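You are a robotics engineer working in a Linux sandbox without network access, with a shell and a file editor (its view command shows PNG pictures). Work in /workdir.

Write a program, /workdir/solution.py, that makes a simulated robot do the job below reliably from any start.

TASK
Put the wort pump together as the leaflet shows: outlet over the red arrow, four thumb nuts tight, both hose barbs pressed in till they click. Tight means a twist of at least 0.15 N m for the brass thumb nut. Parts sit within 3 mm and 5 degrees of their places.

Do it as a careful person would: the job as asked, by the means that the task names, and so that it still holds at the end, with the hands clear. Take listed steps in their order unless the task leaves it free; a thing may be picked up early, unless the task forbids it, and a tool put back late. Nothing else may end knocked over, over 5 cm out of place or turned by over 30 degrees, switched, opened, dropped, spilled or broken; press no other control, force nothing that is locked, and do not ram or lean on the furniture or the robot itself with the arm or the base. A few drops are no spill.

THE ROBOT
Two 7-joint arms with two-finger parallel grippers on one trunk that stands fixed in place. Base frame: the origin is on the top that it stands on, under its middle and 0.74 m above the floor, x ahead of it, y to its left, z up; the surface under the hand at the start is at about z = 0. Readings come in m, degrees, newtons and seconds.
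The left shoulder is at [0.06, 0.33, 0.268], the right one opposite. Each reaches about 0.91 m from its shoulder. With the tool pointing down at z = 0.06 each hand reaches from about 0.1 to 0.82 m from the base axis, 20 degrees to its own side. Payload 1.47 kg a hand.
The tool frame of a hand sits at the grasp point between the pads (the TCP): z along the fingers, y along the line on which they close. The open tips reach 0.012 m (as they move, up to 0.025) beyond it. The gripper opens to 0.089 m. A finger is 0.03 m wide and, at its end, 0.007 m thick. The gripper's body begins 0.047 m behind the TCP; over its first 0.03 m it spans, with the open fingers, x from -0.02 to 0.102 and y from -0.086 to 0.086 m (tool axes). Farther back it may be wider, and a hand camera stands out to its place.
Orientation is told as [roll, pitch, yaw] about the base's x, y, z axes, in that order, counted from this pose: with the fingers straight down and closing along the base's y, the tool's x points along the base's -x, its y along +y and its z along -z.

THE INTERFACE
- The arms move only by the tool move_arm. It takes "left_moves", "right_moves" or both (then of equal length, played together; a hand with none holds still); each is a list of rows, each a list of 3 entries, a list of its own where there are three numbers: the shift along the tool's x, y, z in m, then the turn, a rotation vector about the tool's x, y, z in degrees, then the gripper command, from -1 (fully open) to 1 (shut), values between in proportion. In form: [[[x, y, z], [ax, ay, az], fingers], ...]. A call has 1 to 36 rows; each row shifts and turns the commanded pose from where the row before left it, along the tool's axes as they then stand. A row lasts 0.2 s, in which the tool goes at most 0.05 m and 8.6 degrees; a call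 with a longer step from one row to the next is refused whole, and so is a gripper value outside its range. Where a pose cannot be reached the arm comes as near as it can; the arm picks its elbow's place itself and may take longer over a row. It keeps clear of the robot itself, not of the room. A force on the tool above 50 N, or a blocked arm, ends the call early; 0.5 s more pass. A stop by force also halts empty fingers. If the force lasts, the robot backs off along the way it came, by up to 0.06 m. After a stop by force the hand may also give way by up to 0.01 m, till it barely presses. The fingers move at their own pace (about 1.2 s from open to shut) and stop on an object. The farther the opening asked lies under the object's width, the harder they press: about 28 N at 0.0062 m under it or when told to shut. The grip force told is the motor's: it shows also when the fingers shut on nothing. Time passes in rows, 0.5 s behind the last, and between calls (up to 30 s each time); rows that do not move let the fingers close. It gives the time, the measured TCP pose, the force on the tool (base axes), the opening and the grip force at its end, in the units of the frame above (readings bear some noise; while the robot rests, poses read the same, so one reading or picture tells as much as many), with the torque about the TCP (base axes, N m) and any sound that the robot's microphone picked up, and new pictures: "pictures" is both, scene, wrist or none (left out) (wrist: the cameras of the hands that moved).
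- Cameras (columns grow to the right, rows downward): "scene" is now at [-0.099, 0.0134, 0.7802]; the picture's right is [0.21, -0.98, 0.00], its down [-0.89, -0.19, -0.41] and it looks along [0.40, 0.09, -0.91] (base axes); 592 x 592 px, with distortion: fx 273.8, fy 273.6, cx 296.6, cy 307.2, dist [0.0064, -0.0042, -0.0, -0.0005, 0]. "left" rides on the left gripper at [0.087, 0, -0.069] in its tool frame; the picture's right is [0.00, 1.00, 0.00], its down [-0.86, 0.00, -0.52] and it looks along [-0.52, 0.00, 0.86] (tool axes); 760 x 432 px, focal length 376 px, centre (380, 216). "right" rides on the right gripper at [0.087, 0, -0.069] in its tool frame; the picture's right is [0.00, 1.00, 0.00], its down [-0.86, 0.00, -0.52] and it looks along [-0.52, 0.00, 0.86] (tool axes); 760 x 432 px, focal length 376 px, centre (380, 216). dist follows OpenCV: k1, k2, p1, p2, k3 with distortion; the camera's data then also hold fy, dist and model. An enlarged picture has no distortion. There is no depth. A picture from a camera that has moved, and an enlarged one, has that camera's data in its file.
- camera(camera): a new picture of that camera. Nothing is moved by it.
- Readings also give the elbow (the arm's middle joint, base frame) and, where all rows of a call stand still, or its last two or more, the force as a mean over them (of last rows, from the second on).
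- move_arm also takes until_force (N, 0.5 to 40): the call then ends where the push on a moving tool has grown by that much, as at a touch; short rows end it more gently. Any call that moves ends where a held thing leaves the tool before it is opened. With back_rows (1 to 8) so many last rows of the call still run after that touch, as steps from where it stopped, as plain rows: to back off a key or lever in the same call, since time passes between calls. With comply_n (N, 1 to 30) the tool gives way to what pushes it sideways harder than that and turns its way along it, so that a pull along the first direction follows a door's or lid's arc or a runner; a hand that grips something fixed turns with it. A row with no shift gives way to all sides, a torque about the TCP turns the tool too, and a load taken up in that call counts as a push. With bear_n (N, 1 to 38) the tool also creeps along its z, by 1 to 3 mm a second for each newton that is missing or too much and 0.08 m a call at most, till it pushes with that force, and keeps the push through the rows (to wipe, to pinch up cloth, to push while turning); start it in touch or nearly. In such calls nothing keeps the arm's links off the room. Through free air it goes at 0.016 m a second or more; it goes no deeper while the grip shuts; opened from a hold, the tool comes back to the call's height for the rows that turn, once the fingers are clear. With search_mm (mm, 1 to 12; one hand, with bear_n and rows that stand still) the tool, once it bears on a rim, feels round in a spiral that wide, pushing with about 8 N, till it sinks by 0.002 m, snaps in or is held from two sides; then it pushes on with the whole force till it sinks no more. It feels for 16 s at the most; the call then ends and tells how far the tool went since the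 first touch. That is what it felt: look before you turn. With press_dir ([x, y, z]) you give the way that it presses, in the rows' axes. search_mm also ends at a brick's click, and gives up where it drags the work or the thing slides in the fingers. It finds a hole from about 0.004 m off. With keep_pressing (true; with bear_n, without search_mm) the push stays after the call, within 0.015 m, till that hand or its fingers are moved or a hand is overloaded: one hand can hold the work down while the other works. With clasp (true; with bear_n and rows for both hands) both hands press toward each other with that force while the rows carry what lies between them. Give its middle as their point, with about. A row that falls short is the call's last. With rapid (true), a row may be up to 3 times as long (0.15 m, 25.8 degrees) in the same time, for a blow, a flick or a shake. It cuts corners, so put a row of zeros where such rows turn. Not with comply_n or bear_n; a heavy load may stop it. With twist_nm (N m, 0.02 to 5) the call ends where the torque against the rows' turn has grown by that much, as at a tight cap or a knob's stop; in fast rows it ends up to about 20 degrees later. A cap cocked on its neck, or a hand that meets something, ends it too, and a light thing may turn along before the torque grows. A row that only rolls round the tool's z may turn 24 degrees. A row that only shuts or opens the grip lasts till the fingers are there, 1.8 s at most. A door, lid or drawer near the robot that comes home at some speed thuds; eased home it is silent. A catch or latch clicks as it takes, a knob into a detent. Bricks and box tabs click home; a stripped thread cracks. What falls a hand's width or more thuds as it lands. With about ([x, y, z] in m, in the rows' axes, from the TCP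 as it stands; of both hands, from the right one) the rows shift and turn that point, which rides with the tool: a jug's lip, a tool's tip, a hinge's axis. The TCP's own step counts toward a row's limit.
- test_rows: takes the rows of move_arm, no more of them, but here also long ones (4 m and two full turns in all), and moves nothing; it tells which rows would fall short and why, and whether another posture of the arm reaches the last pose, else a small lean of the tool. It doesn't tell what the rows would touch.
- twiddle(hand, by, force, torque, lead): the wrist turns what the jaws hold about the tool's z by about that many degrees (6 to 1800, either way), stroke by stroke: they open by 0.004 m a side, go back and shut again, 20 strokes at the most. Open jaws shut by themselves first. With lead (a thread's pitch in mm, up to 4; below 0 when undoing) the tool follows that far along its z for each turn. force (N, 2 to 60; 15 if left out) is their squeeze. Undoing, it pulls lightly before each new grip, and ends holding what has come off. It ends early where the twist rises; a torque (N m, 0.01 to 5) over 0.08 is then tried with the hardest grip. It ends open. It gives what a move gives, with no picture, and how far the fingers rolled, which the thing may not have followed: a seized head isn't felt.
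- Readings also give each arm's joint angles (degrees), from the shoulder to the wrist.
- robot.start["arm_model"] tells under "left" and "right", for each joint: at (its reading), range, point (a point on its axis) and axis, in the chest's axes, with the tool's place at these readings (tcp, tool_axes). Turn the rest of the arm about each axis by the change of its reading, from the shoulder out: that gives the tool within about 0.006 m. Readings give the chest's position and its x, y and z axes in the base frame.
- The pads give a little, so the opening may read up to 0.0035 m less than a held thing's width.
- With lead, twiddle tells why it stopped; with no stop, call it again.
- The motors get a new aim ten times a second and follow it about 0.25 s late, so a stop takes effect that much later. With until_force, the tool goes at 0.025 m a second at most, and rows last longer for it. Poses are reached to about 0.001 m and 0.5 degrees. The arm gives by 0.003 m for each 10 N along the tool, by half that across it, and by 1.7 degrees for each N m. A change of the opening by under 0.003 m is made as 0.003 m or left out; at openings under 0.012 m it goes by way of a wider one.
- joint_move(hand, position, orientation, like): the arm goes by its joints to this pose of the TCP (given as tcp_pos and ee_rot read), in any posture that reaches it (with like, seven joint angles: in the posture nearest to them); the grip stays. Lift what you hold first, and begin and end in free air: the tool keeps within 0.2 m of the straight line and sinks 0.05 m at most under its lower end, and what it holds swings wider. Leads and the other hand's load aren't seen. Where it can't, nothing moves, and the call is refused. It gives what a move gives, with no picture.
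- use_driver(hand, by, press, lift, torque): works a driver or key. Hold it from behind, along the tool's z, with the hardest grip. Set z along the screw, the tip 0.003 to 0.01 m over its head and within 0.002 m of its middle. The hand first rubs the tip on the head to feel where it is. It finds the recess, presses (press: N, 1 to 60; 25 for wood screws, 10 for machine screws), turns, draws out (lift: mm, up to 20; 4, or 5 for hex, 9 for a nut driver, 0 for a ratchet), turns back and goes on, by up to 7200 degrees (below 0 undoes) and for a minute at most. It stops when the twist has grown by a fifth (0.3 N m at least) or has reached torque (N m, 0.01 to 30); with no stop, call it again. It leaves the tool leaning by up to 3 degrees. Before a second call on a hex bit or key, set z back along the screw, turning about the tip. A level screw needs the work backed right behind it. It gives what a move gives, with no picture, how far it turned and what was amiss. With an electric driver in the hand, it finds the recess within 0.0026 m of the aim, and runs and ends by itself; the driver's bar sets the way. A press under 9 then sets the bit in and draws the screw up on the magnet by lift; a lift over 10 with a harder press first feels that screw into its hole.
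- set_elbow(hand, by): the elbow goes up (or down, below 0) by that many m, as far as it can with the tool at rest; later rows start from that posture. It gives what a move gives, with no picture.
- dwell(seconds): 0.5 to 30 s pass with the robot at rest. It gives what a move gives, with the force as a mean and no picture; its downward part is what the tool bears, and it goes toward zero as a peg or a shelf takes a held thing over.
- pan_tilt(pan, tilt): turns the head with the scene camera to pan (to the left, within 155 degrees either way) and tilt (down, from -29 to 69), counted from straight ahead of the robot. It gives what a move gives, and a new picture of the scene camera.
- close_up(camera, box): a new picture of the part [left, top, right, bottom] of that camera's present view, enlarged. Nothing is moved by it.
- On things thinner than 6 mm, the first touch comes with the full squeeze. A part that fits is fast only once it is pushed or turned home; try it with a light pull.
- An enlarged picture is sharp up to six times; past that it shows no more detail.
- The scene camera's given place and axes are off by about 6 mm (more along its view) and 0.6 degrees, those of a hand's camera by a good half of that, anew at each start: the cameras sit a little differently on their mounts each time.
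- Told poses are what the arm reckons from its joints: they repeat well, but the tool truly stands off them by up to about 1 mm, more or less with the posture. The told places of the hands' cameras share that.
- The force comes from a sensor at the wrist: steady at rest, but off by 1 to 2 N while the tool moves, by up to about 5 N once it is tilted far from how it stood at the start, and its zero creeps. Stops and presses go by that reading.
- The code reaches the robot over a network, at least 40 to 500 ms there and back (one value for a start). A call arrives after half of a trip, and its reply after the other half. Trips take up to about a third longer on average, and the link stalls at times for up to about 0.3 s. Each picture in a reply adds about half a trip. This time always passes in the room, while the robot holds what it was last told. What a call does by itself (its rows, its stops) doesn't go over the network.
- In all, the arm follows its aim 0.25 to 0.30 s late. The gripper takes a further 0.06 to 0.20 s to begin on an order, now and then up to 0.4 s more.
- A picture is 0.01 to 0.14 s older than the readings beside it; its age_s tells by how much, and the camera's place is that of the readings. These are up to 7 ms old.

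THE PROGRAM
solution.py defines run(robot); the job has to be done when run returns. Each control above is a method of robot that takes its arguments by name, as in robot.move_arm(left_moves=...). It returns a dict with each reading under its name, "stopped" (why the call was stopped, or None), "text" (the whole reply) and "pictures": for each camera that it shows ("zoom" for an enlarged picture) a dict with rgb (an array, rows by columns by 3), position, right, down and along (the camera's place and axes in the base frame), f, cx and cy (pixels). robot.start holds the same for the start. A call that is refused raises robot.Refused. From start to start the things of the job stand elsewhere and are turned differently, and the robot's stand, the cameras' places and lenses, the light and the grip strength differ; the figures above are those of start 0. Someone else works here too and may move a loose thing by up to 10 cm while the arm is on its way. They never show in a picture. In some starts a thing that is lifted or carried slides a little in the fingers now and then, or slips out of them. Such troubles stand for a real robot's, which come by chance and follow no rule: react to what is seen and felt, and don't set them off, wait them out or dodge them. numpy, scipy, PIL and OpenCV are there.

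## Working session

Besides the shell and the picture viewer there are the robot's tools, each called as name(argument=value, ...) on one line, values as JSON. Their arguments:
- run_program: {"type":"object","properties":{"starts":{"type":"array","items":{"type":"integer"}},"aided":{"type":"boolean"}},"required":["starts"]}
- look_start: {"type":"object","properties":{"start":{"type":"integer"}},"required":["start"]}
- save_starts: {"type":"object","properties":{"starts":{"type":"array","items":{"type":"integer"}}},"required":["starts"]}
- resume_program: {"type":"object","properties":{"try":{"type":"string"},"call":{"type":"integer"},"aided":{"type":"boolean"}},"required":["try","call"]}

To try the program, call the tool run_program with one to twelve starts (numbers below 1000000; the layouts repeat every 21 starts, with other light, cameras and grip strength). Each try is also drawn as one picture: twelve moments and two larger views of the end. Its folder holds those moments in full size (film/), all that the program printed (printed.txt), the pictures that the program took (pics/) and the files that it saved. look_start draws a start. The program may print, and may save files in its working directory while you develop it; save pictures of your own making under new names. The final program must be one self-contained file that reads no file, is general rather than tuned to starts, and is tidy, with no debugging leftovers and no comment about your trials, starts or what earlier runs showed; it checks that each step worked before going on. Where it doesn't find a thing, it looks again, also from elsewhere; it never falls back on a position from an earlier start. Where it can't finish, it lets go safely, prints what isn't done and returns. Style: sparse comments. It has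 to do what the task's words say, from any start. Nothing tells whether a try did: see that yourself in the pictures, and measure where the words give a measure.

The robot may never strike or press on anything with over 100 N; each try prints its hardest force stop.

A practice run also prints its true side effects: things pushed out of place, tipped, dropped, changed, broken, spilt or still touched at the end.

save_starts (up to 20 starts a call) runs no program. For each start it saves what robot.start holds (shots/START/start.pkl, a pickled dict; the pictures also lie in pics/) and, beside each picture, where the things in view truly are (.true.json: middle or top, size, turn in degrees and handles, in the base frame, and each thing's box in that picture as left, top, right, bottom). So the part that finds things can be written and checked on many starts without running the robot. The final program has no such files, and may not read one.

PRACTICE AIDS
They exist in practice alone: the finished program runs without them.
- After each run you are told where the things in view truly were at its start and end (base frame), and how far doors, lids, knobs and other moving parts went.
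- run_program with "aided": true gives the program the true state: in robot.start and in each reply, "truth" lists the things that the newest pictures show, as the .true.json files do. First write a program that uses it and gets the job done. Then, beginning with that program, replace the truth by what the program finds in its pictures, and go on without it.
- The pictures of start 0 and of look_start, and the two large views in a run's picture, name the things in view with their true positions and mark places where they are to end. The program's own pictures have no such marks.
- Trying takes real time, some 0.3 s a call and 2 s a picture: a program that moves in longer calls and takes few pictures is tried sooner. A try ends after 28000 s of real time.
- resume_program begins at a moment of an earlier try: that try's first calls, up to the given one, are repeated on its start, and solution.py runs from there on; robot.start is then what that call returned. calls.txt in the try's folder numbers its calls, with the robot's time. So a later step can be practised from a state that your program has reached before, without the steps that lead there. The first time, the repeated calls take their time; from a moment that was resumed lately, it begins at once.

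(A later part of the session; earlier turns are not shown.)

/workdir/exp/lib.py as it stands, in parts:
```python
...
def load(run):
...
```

run_program(starts=[200,201,202,203,204,205,206,207,208,209,210,211])

```text
start 200: the program ran to its end; ended at 1482 s after 842 calls; force stops 0; side effects: none; picture: runs/044_start200/film.png
truly, at the start (base frame, m): pump motor middle [0.282, 0.092, 0.065], turned -144.0 degrees; pump housing middle [0.421, 0.439, 0.025], turned 118.0 degrees; thrust washer middle [0.093, -0.176, 0.039], turned -136.0 degrees; impeller middle [0.313, 0.231, 0.012], turned 134.0 degrees; thrust washer middle [0.055, -0.136, 0.039], turned -136.0 degrees; housing seal middle [0.152, -0.078, 0.039], turned -136.0 degrees; pump cover middle [0.691, 0.287, 0.014], turned -69.0 degrees; stud sleeve middle [0.485, 0.222, 0.009], turned -87.0 degrees; stud sleeve middle [0.483, 0.286, 0.009], turned 0.0 degrees; stud sleeve middle [0.272, 0.265, 0.009], turned -170.0 degrees; stud sleeve middle [0.436, 0.144, 0.009], turned 141.0 degrees; brass thumb nut middle [0.233, 0.242, 0.008], turned 68.0 degrees; brass thumb nut middle [0.105, 0.062, 0.008], turned -98.0 degrees; brass thumb nut middle [0.182, 0.286, 0.008], turned 88.0 degrees; brass thumb nut middle [0.176, -0.311, 0.008], turned 109.0 degrees; blue hose barb middle [0.206, -0.222, 0.011], turned -124.0 degrees
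truly, at the end (base frame, m): pump motor middle [0.282, 0.092, 0.065], turned -144.0 degrees; pump housing middle [0.271, 0.084, 0.091], turned -144.0 degrees; pump cover middle [0.283, 0.092, 0.126], turned -54.0 degrees; stud sleeve middle [0.33, 0.085, 0.103], turned 136.0 degrees; stud sleeve middle [0.275, 0.045, 0.103], turned 57.0 degrees; brass thumb nut middle [0.275, 0.045, 0.128], turned 48.0 degrees; brass thumb nut middle [0.29, 0.14, 0.128], turned -149.0 degrees; brass thumb nut middle [0.235, 0.1, 0.128], turned 90.0 degrees; brass thumb nut middle [0.33, 0.085, 0.128], turned 64.0 degrees; blue hose barb middle [0.283, 0.092, 0.151], turned 10.0 degrees; red hose barb middle [0.312, -0.021, 0.011], turned 91.0 degrees
Trying again: the blue barb does not go down to its seat.
Trying again: the blue barb does not go down to its seat.
Trying again: the right arm refused a move: it found no way there; nothing moved.
Trying again: the right arm refused a move: it found no way there; nothing moved.
Trying again: the left arm refused a move: it found no way there; nothing moved.
Trying again: the right arm refused a move: it found no way there; nothing moved.
Trying again: the right arm refused a move: it found no way there; nothing moved.
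Trying again: the right arm refused a move: it found no way there; nothing moved.
Trying again: the right arm refused a move: it found no way there; nothing moved.
Trying again: the right arm refused a move: it found no way there; nothing moved.
Trying again: the right arm refused a move: it found no way there; nothing moved.
Trying again: the right arm refused a move: it found no way there; nothing moved.
Trying again: the right arm refused a move: it found no way there; nothing moved.
Trying again: the left arm refused a move: it found no way there; nothing moved.
Trying again: the right arm refused a move: it found no way there; nothing moved.
Giving up: the right arm refused a move: it found no way there; nothing moved. Not done: red barb.
Trying again: the right arm refused a move: it found no way there; nothing moved.
Trying again: the right arm refused a move: it found no way there; nothing moved.
Trying again: the right arm refused a move: it found no way there; nothing moved.

start 201: the program ran to its end; ended at 1101 s after 653 calls; force stops 0; side effects: none; picture: runs/044_start201/film.png
truly, at the start (base frame, m): pump motor middle [0.266, 0.118, 0.065], turned 143.0 degrees; pump housing middle [0.471, 0.167, 0.025], turned -165.0 degrees; thrust washer middle [0.086, -0.179, 0.039], turned -133.0 degrees; impeller middle [0.712, 0.076, 0.012], turned -173.0 degrees; thrust washer middle [0.046, -0.142, 0.039], turned -133.0 degrees; housing seal middle [0.139, -0.078, 0.039], turned -133.0 degrees; pump cover middle [0.516, 0.345, 0.014], turned -118.0 degrees; stud sleeve middle [0.413, 0.049, 0.009], turned 145.0 degrees; stud sleeve middle [0.373, 0.377, 0.009], turned -154.0 degrees; stud sleeve middle [0.32, 0.282,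 0.009], turned -31.0 degrees; brass thumb nut middle [0.226, 0.011, 0.008], turned -125.0 degrees; brass thumb nut middle [-0.088, -0.046, 0.008], turned 58.0 degrees; brass thumb nut middle [0.198, -0.242, 0.008], turned 39.0 degrees; brass thumb nut middle [0.097, 0.088, 0.008], turned -145.0 degrees; blue hose barb middle [0.178, 0.206, 0.011], turned 96.0 degrees; red hose barb middle [0.339, -0.079, 0.011], turned 81.0 degrees
truly, at the end (base frame, m): pump motor middle [0.266, 0.118, 0.065], turned 143.0 degrees; pump housing middle [0.254, 0.128, 0.091], turned 143.0 degrees; pump cover middle [0.266, 0.119, 0.126], turned -127.0 degrees; brass thumb nut middle [0.218, 0.111, 0.128], turned -147.0 degrees; brass thumb nut middle [0.273, 0.071, 0.128], turned -53.0 degrees; brass thumb nut middle [0.259, 0.166, 0.128], turned -33.0 degrees; brass thumb nut middle [0.313, 0.125, 0.128], turned 146.0 degrees; blue hose barb middle [0.266, 0.119, 0.151], turned 8.0 degrees; red hose barb middle [0.216, 0.156, 0.127], turned -171.0 degrees
The pump is assembled.

start 202: the program ran to its end; ended at 1405 s after 708 calls; force stops 0; side effects: none; picture: runs/044_start202/film.png
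truly, at the start (base frame, m): pump motor middle [0.347, 0.031, 0.065], turned -16.0 degrees; pump housing middle [0.52, 0.115, 0.025], turned -168.0 degrees; thrust washer middle [0.089, -0.152, 0.039], turned -141.0 degrees; impeller middle [0.164, 0.192, 0.012], turned 4.0 degrees; thrust washer middle [0.054, -0.109, 0.039], turned -141.0 degrees; housing seal middle [0.156, -0.059, 0.039], turned -141.0 degrees; pump cover middle [0.726, 0.179, 0.014], turned -140.0 degrees; stud sleeve middle [0.537, 0.328, 0.009], turned 60.0 degrees; stud sleeve middle [0.566, 0.287, 0.009], turned -26.0 degrees; stud sleeve middle [0.442, 0.206, 0.009], turned 132.0 degrees; stud sleeve middle [0.47, 0.246, 0.009], turned 28.0 degrees; brass thumb nut middle [0.312, 0.219, 0.008], turned 72.0 degrees; brass thumb nut middle [0.237, 0.267, 0.008], turned -73.0 degrees; brass thumb nut middle [0.294, -0.154, 0.008], turned -104.0 degrees; brass thumb nut middle [0.22, 0.148, 0.008], turned 8.0 degrees; blue hose barb middle [0.232, -0.226, 0.011], turned -11.0 degrees
truly, at the end (base frame, m): pump motor middle [0.346, 0.031, 0.065], turned -17.0 degrees; pump housing middle [0.36, 0.026, 0.091], turned -17.0 degrees; pump cover middle [0.347, 0.031, 0.126], turned -107.0 degrees; stud sleeve middle [0.303, 0.008, 0.103], turned -73.0 degrees; stud sleeve middle [0.389, 0.054, 0.103], turned 130.0 degrees; stud sleeve middle [0.369, -0.012, 0.103], turned -37.0 degrees; brass thumb nut middle [0.369, -0.012, 0.128], turned -8.0 degrees; brass thumb nut middle [0.324, 0.073, 0.128], turned -86.0 degrees; brass thumb nut middle [0.389, 0.054, 0.128], turned -107.0 degrees; brass thumb nut middle [0.304, 0.008, 0.128], turned -87.0 degrees; blue hose barb middle [0.347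, 0.031, 0.151], turned -166.0 degrees; red hose barb middle [0.405, 0.012, 0.127], turned 30.0 degrees
Trying again: the sleeve has left the left hand.
The pump is assembled.

start 203: the program ran to its end; ended at 1240 s after 596 calls; force stops 0; side effects: none; picture: runs/044_start203/film.png
truly, at the start (base frame, m): pump motor middle [0.35, 0.116, 0.065], turned -93.0 degrees; pump housing middle [0.481, 0.495, 0.025], turned -83.0 degrees; ceramic shaft middle [0.49, -0.257, 0.028], turned -90.0 degrees; thrust washer middle [0.435, -0.258, 0.039], turned -90.0 degrees; impeller middle [0.212, 0.188, 0.012], turned -38.0 degrees; thrust washer middle [0.38, -0.258, 0.039], turned -90.0 degrees; housing seal middle [0.404, -0.148, 0.039], turned -90.0 degrees; pump cover middle [0.316, 0.386, 0.014], turned -33.0 degrees; stud sleeve middle [0.434, 0.239, 0.009], turned -59.0 degrees; stud sleeve middle [0.318, 0.268, 0.009], turned 154.0 degrees; stud sleeve middle [0.242, 0.121, 0.009], turned -158.0 degrees; stud sleeve middle [0.44, 0.064, 0.009], turned 100.0 degrees; brass thumb nut middle [0.365, -0.342, 0.008], turned 75.0 degrees; brass thumb nut middle [0.294, -0.111, 0.008], turned -36.0 degrees; brass thumb nut middle [0.349, -0.038, 0.008], turned -120.0 degrees; brass thumb nut middle [0.312, -0.305, 0.008], turned 87.0 degrees
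truly, at the end (base frame, m): pump motor middle [0.35, 0.116, 0.065], turned -93.0 degrees; pump housing middle [0.348, 0.102, 0.091], turned -93.0 degrees; pump cover middle [0.35, 0.116, 0.126], turned -93.0 degrees; stud sleeve middle [0.382, 0.081, 0.103], turned 165.0 degrees; stud sleeve middle [0.314, 0.084, 0.103], turned 127.0 degrees; brass thumb nut middle [0.385, 0.149, 0.128], turned 73.0 degrees; brass thumb nut middle [0.317, 0.152, 0.128], turned -57.0 degrees; brass thumb nut middle [0.382, 0.081, 0.128], turned -133.0 degrees; brass thumb nut middle [0.314, 0.084, 0.128], turned 14.0 degrees; blue hose barb middle [0.35, 0.116, 0.151], turned -146.0 degrees; red hose barb middle [0.346, 0.055, 0.127], turned -136.0 degrees
The pump is assembled.

start 204: the program ran to its end; ended at 1985 s after 914 calls; force stops 0; side effects: none; picture: runs/044_start204/film.png
truly, at the start (base frame, m): pump motor middle [0.307, -0.067, 0.065], turned -96.0 degrees; pump housing middle [0.393, 0.22, 0.025], turned 150.0 degrees; ceramic shaft middle [0.501, -0.416, 0.028], turned -91.0 degrees; thrust washer middle [0.446, -0.416, 0.039], turned -91.0 degrees; impeller middle [0.499, 0.062, 0.012], turned 14.0 degrees; thrust washer middle [0.391, -0.415, 0.039], turned -91.0 degrees; housing seal middle [0.417, -0.305, 0.039], turned -91.0 degrees; pump cover middle [0.553, 0.209, 0.014], turned -90.0 degrees; stud sleeve middle [0.129, 0.059, 0.009], turned -37.0 degrees; stud sleeve middle [0.493, -0.075, 0.009], turned -73.0 degrees; stud sleeve middle [0.179, -0.013, 0.009], turned 60.0 degrees; brass thumb nut middle [0.318, -0.585, 0.008], turned 92.0 degrees; brass thumb nut middle [0.322, -0.422, 0.008], turned 135.0 degrees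; brass thumb nut middle [0.543, -0.524, 0.008], turned 131.0 degrees; brass thumb nut middle [0.25, -0.227, 0.008], turned 163.0 degrees; blue hose barb middle [0.341, -0.348, 0.011], turned 122.0 degrees
truly, at the end (base frame, m): pump motor middle [0.307, -0.067, 0.065], turned -96.0 degrees; pump housing middle [0.306, -0.082, 0.091], turned -96.0 degrees; pump cover middle [0.308, -0.066, 0.126], turned -96.0 degrees; stud sleeve middle [0.269, -0.097, 0.103], turned 33.0 degrees; stud sleeve middle [0.338, -0.105, 0.103], turned -6.0 degrees; brass thumb nut middle [0.269, -0.097, 0.128], turned -160.0 degrees; brass thumb nut middle [0.344, -0.037, 0.128], turned -152.0 degrees; brass thumb nut middle [0.276, -0.03, 0.128], turned -100.0 degrees; brass thumb nut middle [0.337, -0.104, 0.128], turned 145.0 degrees; blue hose barb middle [0.308, -0.066, 0.151], turned -62.0 degrees; red hose barb middle [0.301, -0.129, 0.127], turned -83.0 degrees
Trying again: the nut has left the right hand.
Trying again: the blue barb has left the left hand.
Trying again: the blue barb has left the left hand.
Trying again: the red barb has left the right hand.
Trying again: the left arm refused a move: it found no way there; nothing moved.
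The pump is assembled.

start 205: the program ran to its end; ended at 1297 s after 646 calls; force stops 0; side effects: none; picture: runs/044_start205/film.png
truly, at the start (base frame, m): pump motor middle [0.37, 0.183, 0.065], turned -70.0 degrees; pump housing middle [0.433, 0.424, 0.025], turned 56.0 degrees; ceramic shaft middle [0.48, -0.105, 0.028], turned -80.0 degrees; thrust washer middle [0.426, -0.115, 0.039], turned -80.0 degrees; thrust washer middle [0.372, -0.125, 0.039], turned -80.0 degrees; housing seal middle [0.377, -0.012, 0.039], turned -80.0 degrees; pump cover middle [0.497, 0.656, 0.014], turned 140.0 degrees; stud sleeve middle [0.172, 0.042, 0.009], turned 21.0 degrees; stud sleeve middle [0.616, 0.43, 0.009], turned 154.0 degrees; brass thumb nut middle [0.179, 0.23, 0.008], turned 105.0 degrees; brass thumb nut middle [0.442, -0.255, 0.008], turned -25.0 degrees; brass thumb nut middle [0.129, -0.139, 0.008], turned 167.0 degrees; blue hose barb middle [0.415, -0.175, 0.011], turned -41.0 degrees; red hose barb middle [0.247, 0.1, 0.011], turned -59.0 degrees; pump parts board middle [0.414, -0.046, 0.021], turned -80.0 degrees; leaflet middle [0.656, 0.107, 0.133], turned -94.0 degrees
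truly, at the end (base frame, m): pump motor middle [0.37, 0.182, 0.065], turned -70.0 degrees; pump housing middle [0.376, 0.168, 0.091], turned -70.0 degrees; pump cover middle [0.371, 0.182, 0.126], turned 20.0 degrees; stud sleeve middle [0.351, 0.138, 0.103], turned 57.0 degrees; stud sleeve middle [0.414, 0.162, 0.103], turned 40.0 degrees; brass thumb nut middle [0.391, 0.226, 0.128], turned 128.0 degrees; brass thumb nut middle [0.35, 0.139, 0.128], turned 49.0 degrees; brass thumb nut middle [0.327, 0.203, 0.128], turned -39.0 degrees; brass thumb nut middle [0.414, 0.162, 0.128], turned -143.0 degrees; blue hose barb middle [0.371, 0.182, 0.151], turned -145.0 degrees; red hose barb middle [0.392, 0.124, 0.127], turned -24.0 degrees
Trying again: the sleeve has left the left hand.
The pump is assembled.

start 206: the program ran to its end; ended at 1105 s after 635 calls; force stops 0; side effects: none; picture: runs/044_start206/film.png
truly, at the start (base frame, m): pump motor middle [0.405, -0.119, 0.065], turned 110.0 degrees; pump housing middle [0.422, 0.064, 0.025], turned -89.0 degrees; ceramic shaft middle [0.466, -0.429, 0.028], turned -100.0 degrees; thrust washer middle [0.411, -0.42, 0.039], turned -100.0 degrees; impeller middle [0.253, 0.043, 0.012], turned 132.0 degrees; thrust washer middle [0.357, -0.411, 0.039], turned -100.0 degrees; housing seal middle [0.4, -0.306, 0.039], turned -100.0 degrees; pump cover middle [0.507, 0.265, 0.014], turned 3.0 degrees; stud sleeve middle [0.519, -0.038, 0.009], turned 86.0 degrees; stud sleeve middle [0.162, -0.031, 0.009], turned 128.0 degrees; stud sleeve middle [0.429, 0.3, 0.009], turned -133.0 degrees; stud sleeve middle [0.428, 0.159, 0.009], turned -124.0 degrees; brass thumb nut middle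 [0.2, -0.082, 0.008], turned 89.0 degrees; brass thumb nut middle [0.268, -0.122, 0.008], turned -154.0 degrees; blue hose barb middle [0.289, -0.509, 0.011], turned -56.0 degrees; red hose barb middle [0.328, -0.276, 0.011], turned -144.0 degrees
truly, at the end (base frame, m): pump motor middle [0.405, -0.119, 0.065], turned 110.0 degrees; pump housing middle [0.401, -0.106, 0.091], turned 110.0 degrees; pump cover middle [0.405, -0.119, 0.126], turned -70.0 degrees; stud sleeve middle [0.449, -0.14, 0.103], turned 121.0 degrees; stud sleeve middle [0.385, -0.163, 0.103], turned 126.0 degrees; brass thumb nut middle [0.448, -0.139, 0.128], turned 70.0 degrees; brass thumb nut middle [0.361, -0.098, 0.128], turned -176.0 degrees; brass thumb nut middle [0.384, -0.162, 0.128], turned -115.0 degrees; brass thumb nut middle [0.425, -0.075, 0.128], turned -4.0 degrees; blue hose barb middle [0.405, -0.119, 0.151], turned 169.0 degrees; red hose barb middle [0.385, -0.061, 0.127], turned 83.0 degrees
Trying again: the housing does not go down to its seat.
Trying again: the red barb lies otherwise than it seemed.
The pump is assembled.

start 207: the program ran to its end; ended at 1111 s after 657 calls; force stops 0; side effects: none; picture: runs/044_start207/film.png
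truly, at the start (base frame, m): pump motor middle [0.216, 0.134, 0.065], turned -66.0 degrees; pump housing middle [0.52, 0.148, 0.025], turned 32.0 degrees; thrust washer middle [0.111, -0.185, 0.039], turned -138.0 degrees; impeller middle [0.335, 0.358, 0.012], turned 79.0 degrees; thrust washer middle [0.074, -0.144, 0.039], turned -138.0 degrees; housing seal middle [0.172, -0.089, 0.039], turned -138.0 degrees; pump cover middle [0.688, 0.194, 0.014], turned 17.0 degrees; stud sleeve middle [0.444, 0.019, 0.009], turned 20.0 degrees; stud sleeve middle [0.42, 0.35, 0.009], turned 162.0 degrees; stud sleeve middle [0.428, -0.012, 0.009], turned -144.0 degrees; stud sleeve middle [0.309, 0.027, 0.009], turned 37.0 degrees; brass thumb nut middle [0.373, 0.273, 0.008], turned 35.0 degrees; brass thumb nut middle [-0.06, -0.138, 0.008], turned 10.0 degrees; brass thumb nut middle [0.352, -0.107, 0.008], turned -151.0 degrees; brass thumb nut middle [0.196, -0.323, 0.008], turned 87.0 degrees; blue hose barb middle [0.409, -0.015, 0.011], turned 163.0 degrees
truly, at the end (base frame, m): pump motor middle [0.216, 0.134, 0.065], turned -66.0 degrees; pump housing middle [0.221, 0.12, 0.091], turned -66.0 degrees; pump cover middle [0.216, 0.134, 0.126], turned -66.0 degrees; stud sleeve middle [0.199, 0.089, 0.103], turned 141.0 degrees; stud sleeve middle [0.261, 0.116, 0.103], turned 16.0 degrees; brass thumb nut middle [0.261, 0.117, 0.128], turned -14.0 degrees; brass thumb nut middle [0.234, 0.179, 0.128], turned -19.0 degrees; brass thumb nut middle [0.171, 0.152, 0.128], turned -97.0 degrees; brass thumb nut middle [0.199, 0.09, 0.128], turned 4.0 degrees; blue hose barb middle [0.216, 0.134, 0.151], turned -153.0 degrees; red hose barb middle [0.24, 0.077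, 0.127], turned -20.0 degrees
The pump is assembled.

start 208: the program ran to its end; ended at 1371 s after 738 calls; force stops 0; side effects: none; picture: runs/044_start208/film.png
truly, at the start (base frame, m): pump motor middle [0.248, 0.145, 0.065], turned 34.0 degrees; pump housing middle [0.432, 0.109, 0.025], turned -50.0 degrees; thrust washer middle [0.105, -0.17, 0.039], turned -140.0 degrees; impeller middle [0.525, 0.213, 0.012], turned -146.0 degrees; thrust washer middle [0.07, -0.127, 0.039], turned -140.0 degrees; housing seal middle [0.17, -0.076, 0.039], turned -140.0 degrees; pump cover middle [0.654, 0.315, 0.014], turned 36.0 degrees; stud sleeve middle [0.31, 0.303, 0.009], turned -34.0 degrees; stud sleeve middle [0.512, 0.355, 0.009], turned 91.0 degrees; stud sleeve middle [0.421, 0.249, 0.009], turned 19.0 degrees; stud sleeve middle [0.507, 0.137, 0.009], turned -146.0 degrees; brass thumb nut middle [0.184, 0.263, 0.008], turned 93.0 degrees; brass thumb nut middle [0.387, 0.009, 0.008], turned 84.0 degrees; brass thumb nut middle [-0.012, -0.173, 0.008], turned -159.0 degrees; brass thumb nut middle [0.114, 0.01, 0.008], turned 27.0 degrees; blue hose barb middle [0.344, -0.113, 0.011], turned 22.0 degrees
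truly, at the end (base frame, m): pump motor middle [0.248, 0.145, 0.065], turned 34.0 degrees; pump housing middle [0.26, 0.154, 0.091], turned 34.0 degrees; pump cover middle [0.249, 0.145, 0.126], turned 34.0 degrees; stud sleeve middle [0.239, 0.098, 0.103], turned 104.0 degrees; stud sleeve middle [0.295, 0.136, 0.103], turned -81.0 degrees; stud sleeve middle [0.258, 0.192, 0.103], turned -127.0 degrees; brass thumb nut middle [0.296, 0.136, 0.128], turned 61.0 degrees; brass thumb nut middle [0.258, 0.192, 0.128], turned 47.0 degrees; brass thumb nut middle [0.201, 0.154, 0.128], turned -54.0 degrees; brass thumb nut middle [0.239, 0.098, 0.128], turned 25.0 degrees; blue hose barb middle [0.249, 0.145, 0.151], turned -84.0 degrees; red hose barb middle [0.3, 0.18, 0.127], turned -173.0 degrees
Trying again: the jaws did not close on the impeller.
Trying again: the nut has left the right hand.
Trying again: the blue barb has left the left hand.
The pump is assembled.

start 209: the program ran to its end; ended at 1332 s after 673 calls; force stops 0; side effects: none; picture: runs/044_start209/film.png
truly, at the start (base frame, m): pump motor middle [0.37, 0.159, 0.065], turned 149.0 degrees; pump housing middle [0.459, 0.355, 0.025], turned -42.0 degrees; ceramic shaft middle [0.495, -0.153, 0.028], turned -89.0 degrees; thrust washer middle [0.44, -0.154, 0.039], turned -89.0 degrees; impeller middle [0.218, 0.265, 0.012], turned 25.0 degrees; thrust washer middle [0.385, -0.155, 0.039], turned -89.0 degrees; housing seal middle [0.408, -0.044, 0.039], turned -89.0 degrees; stud sleeve middle [0.31, 0.529, 0.009], turned -82.0 degrees; stud sleeve middle [0.293, 0.284, 0.009], turned 124.0 degrees; stud sleeve middle [0.34, 0.277, 0.009], turned 175.0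 degrees; brass thumb nut middle [0.156, 0.203, 0.008], turned -14.0 degrees; brass thumb nut middle [0.181, 0.052, 0.008], turned -25.0 degrees; brass thumb nut middle [0.449, -0.235, 0.008], turned 79.0 degrees; brass thumb nut middle [0.349, -0.27, 0.008], turned 153.0 degrees; blue hose barb middle [0.481, -0.208, 0.011], turned -102.0 degrees; red hose barb middle [0.419, -0.211, 0.011], turned -124.0 degrees
truly, at the end (base frame, m): pump motor middle [0.37, 0.159, 0.065], turned 149.0 degrees; pump housing middle [0.358, 0.167, 0.091], turned 150.0 degrees; pump cover middle [0.37, 0.16, 0.126], turned 149.0 degrees; stud sleeve middle [0.324, 0.147, 0.103], turned 172.0 degrees; stud sleeve middle [0.359, 0.206, 0.103], turned 34.0 degrees; brass thumb nut middle [0.382, 0.112, 0.128], turned -59.0 degrees; brass thumb nut middle [0.417, 0.17, 0.128], turned -133.0 degrees; brass thumb nut middle [0.359, 0.205, 0.128], turned 132.0 degrees; brass thumb nut middle [0.324, 0.147, 0.128], turned 61.0 degrees; blue hose barb middle [0.37, 0.16, 0.151], turned 168.0 degrees; red hose barb middle [0.317, 0.191, 0.127], turned -177.0 degrees
The pump is assembled.

start 210: the program ran to its end; ended at 1376 s after 677 calls; force stops 0; side effects: none; picture: runs/044_start210/film.png
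truly, at the start (base frame, m): pump motor middle [0.255, 0.157, 0.065], turned 21.0 degrees; pump housing middle [0.437, 0.231, 0.025], turned 52.0 degrees; thrust washer middle [0.12, -0.106, 0.039], turned -135.0 degrees; impeller middle [0.332, 0.41, 0.012], turned -127.0 degrees; thrust washer middle [0.081, -0.067, 0.039], turned -135.0 degrees; housing seal middle [0.177, -0.007, 0.039], turned -135.0 degrees; pump cover middle [0.47, 0.421, 0.014], turned -136.0 degrees; stud sleeve middle [0.513, 0.133, 0.009], turned -30.0 degrees; stud sleeve middle [0.312, 0.335, 0.009], turned 160.0 degrees; stud sleeve middle [0.21, 0.283, 0.009], turned 180.0 degrees; stud sleeve middle [0.654, 0.263, 0.009], turned -67.0 degrees; brass thumb nut middle [0.044, -0.171, 0.008], turned 159.0 degrees; brass thumb nut middle [0.347, 0.034, 0.008], turned 60.0 degrees; brass thumb nut middle [0.157, -0.244, 0.008], turned -118.0 degrees; brass thumb nut middle [-0.061, 0.092, 0.008], turned -137.0 degrees; blue hose barb middle [0.237, -0.164, 0.011], turned -10.0 degrees
truly, at the end (base frame, m): pump motor middle [0.255, 0.157, 0.065], turned 21.0 degrees; pump housing middle [0.269, 0.162, 0.091], turned 20.0 degrees; pump cover middle [0.255, 0.157, 0.126], turned 111.0 degrees; stud sleeve middle [0.275, 0.201, 0.103], turned 17.0 degrees; stud sleeve middle [0.298, 0.138, 0.103], turned 165.0 degrees; stud sleeve middle [0.236, 0.113, 0.103], turned -106.0 degrees; brass thumb nut middle [0.235, 0.113, 0.128], turned 115.0 degrees; brass thumb nut middle [0.275, 0.201, 0.128], turned -4.0 degrees; brass thumb nut middle [0.211, 0.177, 0.128], turned 177.0 degrees; brass thumb nut middle [0.299, 0.137, 0.128], turned -74.0 degrees; blue hose barb middle [0.255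, 0.157, 0.151], turned -114.0 degrees; red hose barb middle [0.314, 0.178, 0.127], turned 6.0 degrees
Trying again: the red barb is no longer there.
Trying again: the red barb lies otherwise than it seemed.
The pump is assembled.

start 211: the program ran to its end; ended at 1188 s after 655 calls; force stops 0; side effects: none; picture: runs/044_start211/film.png
truly, at the start (base frame, m): pump motor middle [0.264, 0.145, 0.065], turned -137.0 degrees; pump housing middle [0.49, 0.215, 0.025], turned -101.0 degrees; thrust washer middle [0.12, -0.101, 0.039], turned -134.0 degrees; impeller middle [0.286, 0.365, 0.012], turned 160.0 degrees; thrust washer middle [0.08, -0.063, 0.039], turned -134.0 degrees; housing seal middle [0.175, -0.001, 0.039], turned -134.0 degrees; pump cover middle [0.516, 0.447, 0.014], turned -148.0 degrees; stud sleeve middle [0.152, 0.16, 0.009], turned 114.0 degrees; stud sleeve middle [0.413, 0.116, 0.009], turned -86.0 degrees; stud sleeve middle [0.357, 0.493, 0.009], turned -169.0 degrees; stud sleeve middle [0.656, 0.388, 0.009], turned -171.0 degrees; brass thumb nut middle [0.113, 0.129, 0.008], turned 6.0 degrees; brass thumb nut middle [0.274, -0.201, 0.008], turned 145.0 degrees; brass thumb nut middle [0.001, -0.157, 0.008], turned -6.0 degrees; brass thumb nut middle [0.026, 0.109, 0.008], turned -31.0 degrees; blue hose barb middle [0.354, 0.094, 0.011], turned 80.0 degrees
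truly, at the end (base frame, m): pump motor middle [0.264, 0.145, 0.065], turned -137.0 degrees; pump housing middle [0.254, 0.136, 0.091], turned -137.0 degrees; pump cover middle [0.264, 0.145, 0.126], turned 132.0 degrees; stud sleeve middle [0.263, 0.097, 0.103], turned -87.0 degrees; stud sleeve middle [0.216, 0.147, 0.103], turned 123.0 degrees; brass thumb nut middle [0.266, 0.193, 0.128], turned -54.0 degrees; brass thumb nut middle [0.262, 0.097, 0.128], turned 70.0 degrees; brass thumb nut middle [0.312, 0.143, 0.128], turned -15.0 degrees; brass thumb nut middle [0.216, 0.147, 0.128], turned 64.0 degrees; blue hose barb middle [0.264, 0.145, 0.151], turned -149.0 degrees; red hose barb middle [0.219, 0.103, 0.127], turned -107.0 degrees
The pump is assembled.
```

```bash
cd /workdir; cd runs/044_start200; awk '$1>640' calls.txt | awk '{printf "%s:%s:%s  ", $1,$2,substr($4,1,5)} NR%10==0{print ""}' | cut -c1-260; echo; for f in $(ls pics/*.json | tail -32); do python -c "
import json;d=json.load(open('$f'));print('$f'[5:-5],d['position'],d['along'],d['right'])"; done; ls film
```

```text
641:1206.2:move_  642:1207.7:move_  643:1209.4:move_  644:1210.2:move_  645:1212.2:joint  646:1214.2:joint  647:1215.2:joint  648:1215.4:close  649:1217.4:move_  650:1218.5:joint  
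651:1219.6:joint  652:1221.2:joint  653:1221.3:close  654:1223.1:move_  655:1223.9:move_  656:1226.4:move_  657:1228.2:move_  658:1229.1:move_  659:1230.8:move_  660:1231.6:move_  
661:1233.1:move_  662:1236.6:joint  663:1239.2:joint  664:1241.7:joint  665:1243.2:joint  666:1243.3:camer  667:1245.5:move_  668:1245.6:close  669:1246.7:move_  670:1248.6:move_  
671:1250.2:move_  672:1251.7:move_  673:1253.1:move_  674:1254.5:move_  675:1256.3:joint  676:1288.1:move_  677:1289.8:move_  678:1291.7:move_  679:1293.8:move_  680:1294.9:joint  
681:1297.2:move_  682:1297.3:close  683:1300.6:joint  684:1301.7:joint  685:1302.7:move_  686:1303.9:joint  687:1304.8:move_  688:1304.9:close  689:1308.1:joint  690:1309.2:joint  
691:1310.1:move_  692:1311.6:joint  693:1315.9:move_  694:1318.0:move_  695:1319.1:joint  696:1321.4:move_  697:1322.5:joint  698:1323.8:move_  699:1325.0:move_  700:1327.9:move_  
701:1329.3:move_  702:1330.8:move_  703:1331.6:move_  704:1334.2:joint  705:1334.3:camer  706:1336.5:move_  707:1336.6:close  708:1337.7:move_  709:1339.5:move_  710:1341.2:move_  
711:1342.5:move_  712:1343.8:move_  713:1345.3:move_  714:1349.8:move_  715:1350.7:joint  716:1352.2:move_  717:1353.3:joint  718:1355.2:move_  719:1356.0:joint  720:1358.1:move_  
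721:1359.1:joint  722:1361.2:move_  723:1362.3:joint  724:1362.4:close  725:1365.4:joint  726:1367.0:move_  727:1369.1:move_  728:1372.2:move_  729:1373.6:move_  730:1377.4:move_  
731:1379.1:move_  732:1380.7:joint  733:1382.5:move_  734:1383.6:joint  735:1384.7:move_  736:1384.9:close  737:1388.2:joint  738:1389.5:joint  739:1390.5:move_  740:1392.0:joint  
741:1395.2:move_  742:1396.9:move_  743:1397.9:joint  744:1400.0:move_  745:1402.3:move_  746:1403.3:joint  747:1404.5:move_  748:1407.4:move_  749:1408.7:move_  750:1410.1:move_  
751:1411.0:move_  752:1412.8:joint  753:1413.0:camer  754:1415.0:move_  755:1415.2:close  756:1416.2:move_  757:1418.0:move_  758:1419.7:move_  759:1421.4:move_  760:1422.7:move_  
761:1424.2:move_  762:1429.2:move_  763:1431.1:move_  764:1432.9:move_  765:1434.0:joint  766:1436.1:move_  767:1437.3:joint  768:1439.0:move_  769:1439.1:close  770:1441.9:joint  
771:1443.2:move_  772:1443.3:close  773:1445.2:joint  774:1446.2:move_  775:1456.6:move_  776:1457.6:joint  777:1459.5:move_  778:1461.5:move_  779:1462.5:joint  780:1464.1:move_  
781:1465.2:joint  782:1467.1:move_  783:1468.6:joint  784:1469.8:move_  785:1473.0:move_  786:1474.1:move_  787:1475.7:move_  788:1476.6:move_  789:1478.4:joint  790:1480.0:joint  
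791:1481.7:joint  

505_zoom [0.3427, 0.1078, 0.2697] [-0.3515, -0.0931, -0.9316] [0.2583, -0.966, -0.0009]
511_zoom [0.3184, 0.1215, 0.2979] [-0.4994, -0.1344, -0.8559] [0.2605, -0.9655, -0.0004]
545_left [0.3018, -0.2775, 0.1233] [-0.8011, -0.2145, -0.5587] [0.2599, -0.9656, -0.002]
547_zoom [0.302, -0.2786, 0.1235] [-0.8008, -0.2142, -0.5593] [0.2586, -0.9659, -0.0003]
558_zoom [0.4378, 0.0681, 0.2627] [-0.8179, 0.128, -0.5609] [-0.1549, -0.9879, 0.0002]
559_zoom [0.4378, 0.0681, 0.2627] [-0.8179, 0.128, -0.561] [-0.1549, -0.9879, 0.0003]
566_zoom [0.4404, 0.0679, 0.2594] [-0.8221, 0.1267, -0.5551] [-0.1549, -0.9879, 0.0039]
569_zoom [0.3746, 0.1588, 0.2983] [-0.261, -0.4465, -0.8559] [0.8668, -0.4986, -0.0041]
605_left [0.1892, -0.2104, 0.1937] [0.1964, -0.1366, -0.971] [-0.5641, -0.8257, 0.0021]
607_zoom [0.1895, -0.2105, 0.1936] [0.1962, -0.1367, -0.971] [-0.564, -0.8258, 0.0023]
620_zoom [0.4122, 0.0716, 0.2137] [-0.9575, 0.1573, -0.2419] [-0.161, -0.987, -0.0047]
621_zoom [0.4122, 0.0716, 0.2137] [-0.9574, 0.1573, -0.242] [-0.161, -0.987, -0.0046]
640_zoom [0.3837, 0.0086, 0.2142] [-0.7472, 0.6167, -0.2478] [-0.6356, -0.772, -0.0046]
642_zoom [0.414, -0.043, 0.2437] [-0.7477, 0.6164, -0.247] [-0.6351, -0.7724, -0.0052]
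678_left [0.2899, -0.042, 0.194] [0.1701, 0.1696, -0.9707] [0.7055, -0.7087, -0.0002]
680_zoom [0.2902, -0.0417, 0.1941] [0.1698, 0.1691, -0.9708] [0.7055, -0.7087, -0.0001]
692_zoom [0.3369, 0.2094, 0.2216] [-0.3949, -0.8884, -0.2341] [0.9133, -0.4072, 0.0043]
695_zoom [0.3912, 0.3045, 0.2513] [-0.3957, -0.8883, -0.2334] [0.9132, -0.4077, 0.0037]
707_zoom [0.3, 0.0885, 0.2795] [-0.1042, 0.0265, -0.9942] [-0.2597, -0.9657, 0.0015]
712_zoom [0.3046, 0.0082, 0.3509] [-0.1379, 0.498, -0.8561] [-0.9653, -0.2612, 0.0035]
725_left [0.193, -0.2695, 0.1855] [0.2662, 0.0811, -0.9605] [-0.2848, 0.9586, 0.002]
727_zoom [0.1928, -0.2694, 0.1856] [0.2666, 0.0807, -0.9605] [-0.2849, 0.9585, 0.0014]
742_zoom [0.1631, -0.0297, 0.1503] [0.6076, 0.7458, 0.2732] [-0.7761, 0.6306, 0.0045]
751_zoom [0.163, -0.0297, 0.1504] [0.6079, 0.746, 0.2721] [-0.7761, 0.6306, 0.0052]
771_left [0.2715, -0.0199, 0.1857] [0.2785, -0.0021, -0.9605] [0.0006, 1.0, -0.0021]
773_zoom [0.2712, -0.0199, 0.1857] [0.2787, -0.0023, -0.9604] [0.0009, 1.0, -0.0022]
791_zoom [0.1884, -0.0442, 0.1505] [0.3911, 0.8789, 0.2731] [-0.9141, 0.4054, 0.0041]
806_zoom [0.164, -0.0293, 0.1498] [0.606, 0.7474, 0.2724] [-0.7771, 0.6293, 0.0023]
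826_left [0.272, -0.0203, 0.1856] [0.2771, 0.0014, -0.9608] [0.0015, 1.0, 0.0019]
828_zoom [0.2717, -0.0203, 0.1856] [0.2773, 0.0013, -0.9608] [0.0018, 1.0, 0.0018]
843_zoom [0.1876, -0.0448, 0.1503] [0.3892, 0.8785, 0.2771] [-0.9151, 0.4031, 0.0076]
846_zoom [0.1361, -0.0747, 0.1798] [0.3889, 0.8786, 0.2772] [-0.9153, 0.4026, 0.008]
00_0s.png
01_52s.png
02_92s.png
03_148s.png
04_232s.png
05_359s.png
06_493s.png
07_683s.png
08_841s.png
09_1036s.png
10_1212s.png
11_1482s.png
```

View /workdir/runs/044_start200/film.png

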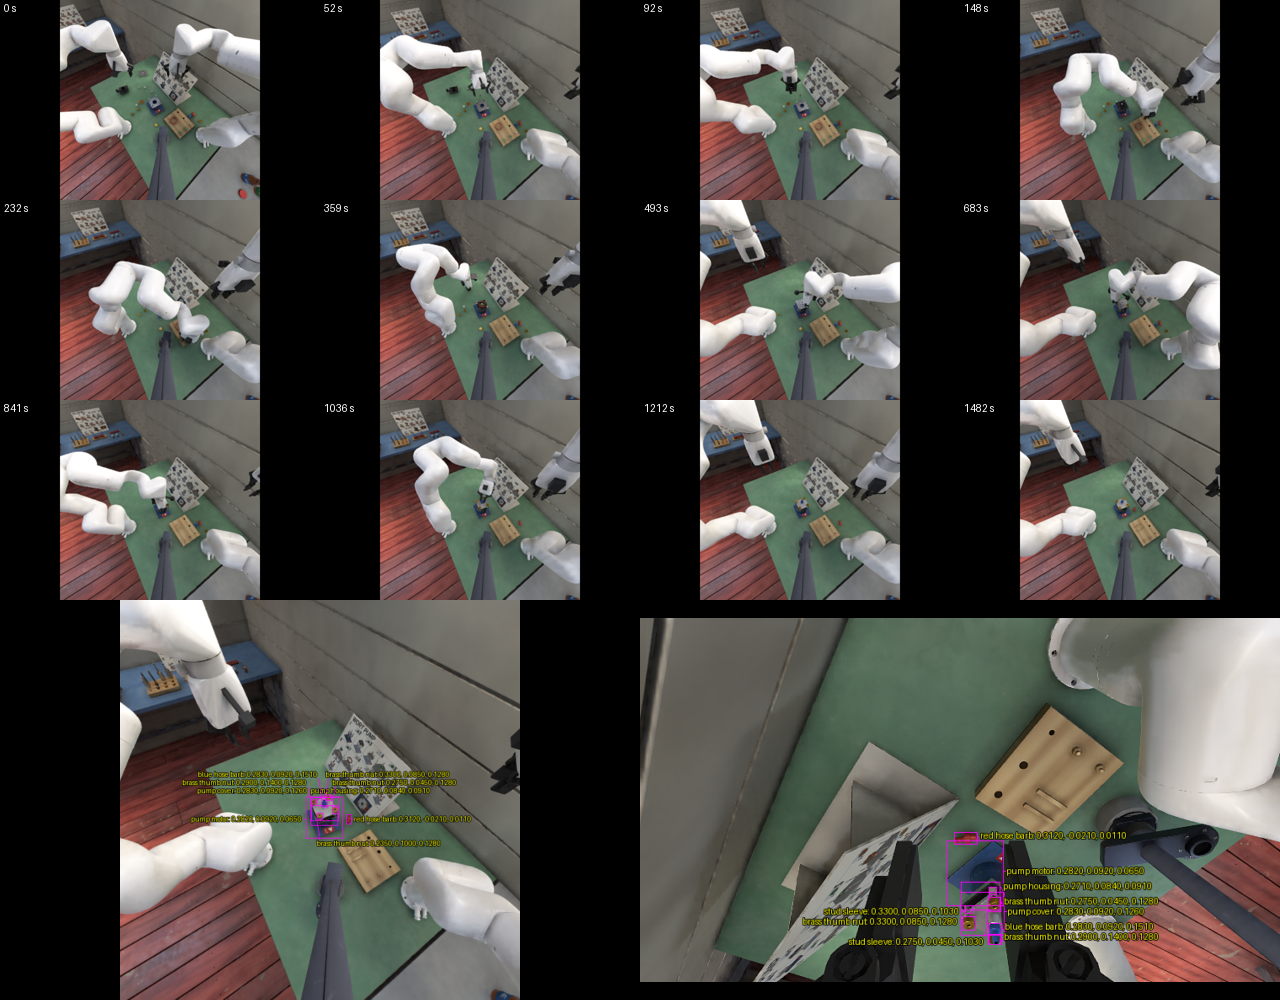

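```bash
cd /workdir; cmp solution.py final_v2.py && echo same; wc -l solution.py src/*.py; ls; ls runs 2>/dev/null | tail
```

```text
same
  2733 solution.py
   149 src/10_kin.py
   234 src/20_shapes.py
   189 src/30_space.py
   224 src/40_vision.py
   240 src/45_detect.py
   401 src/50_rig.py
   331 src/60_world.py
   369 src/70_plan.py
   182 src/80_handle.py
   443 src/90_job.py
  5495 total
build.py
exp
final.py
final_v1.py
final_v2.py
mont.py
o.sh
pics
runs
shots
solution.py
src
src_before_v2
src_ctx4
src_v1
src_v2
start0
tr.py
044_start202
044_start203
044_start204
044_start205
044_start206
044_start207
044_start208
044_start209
044_start210
044_start211
```

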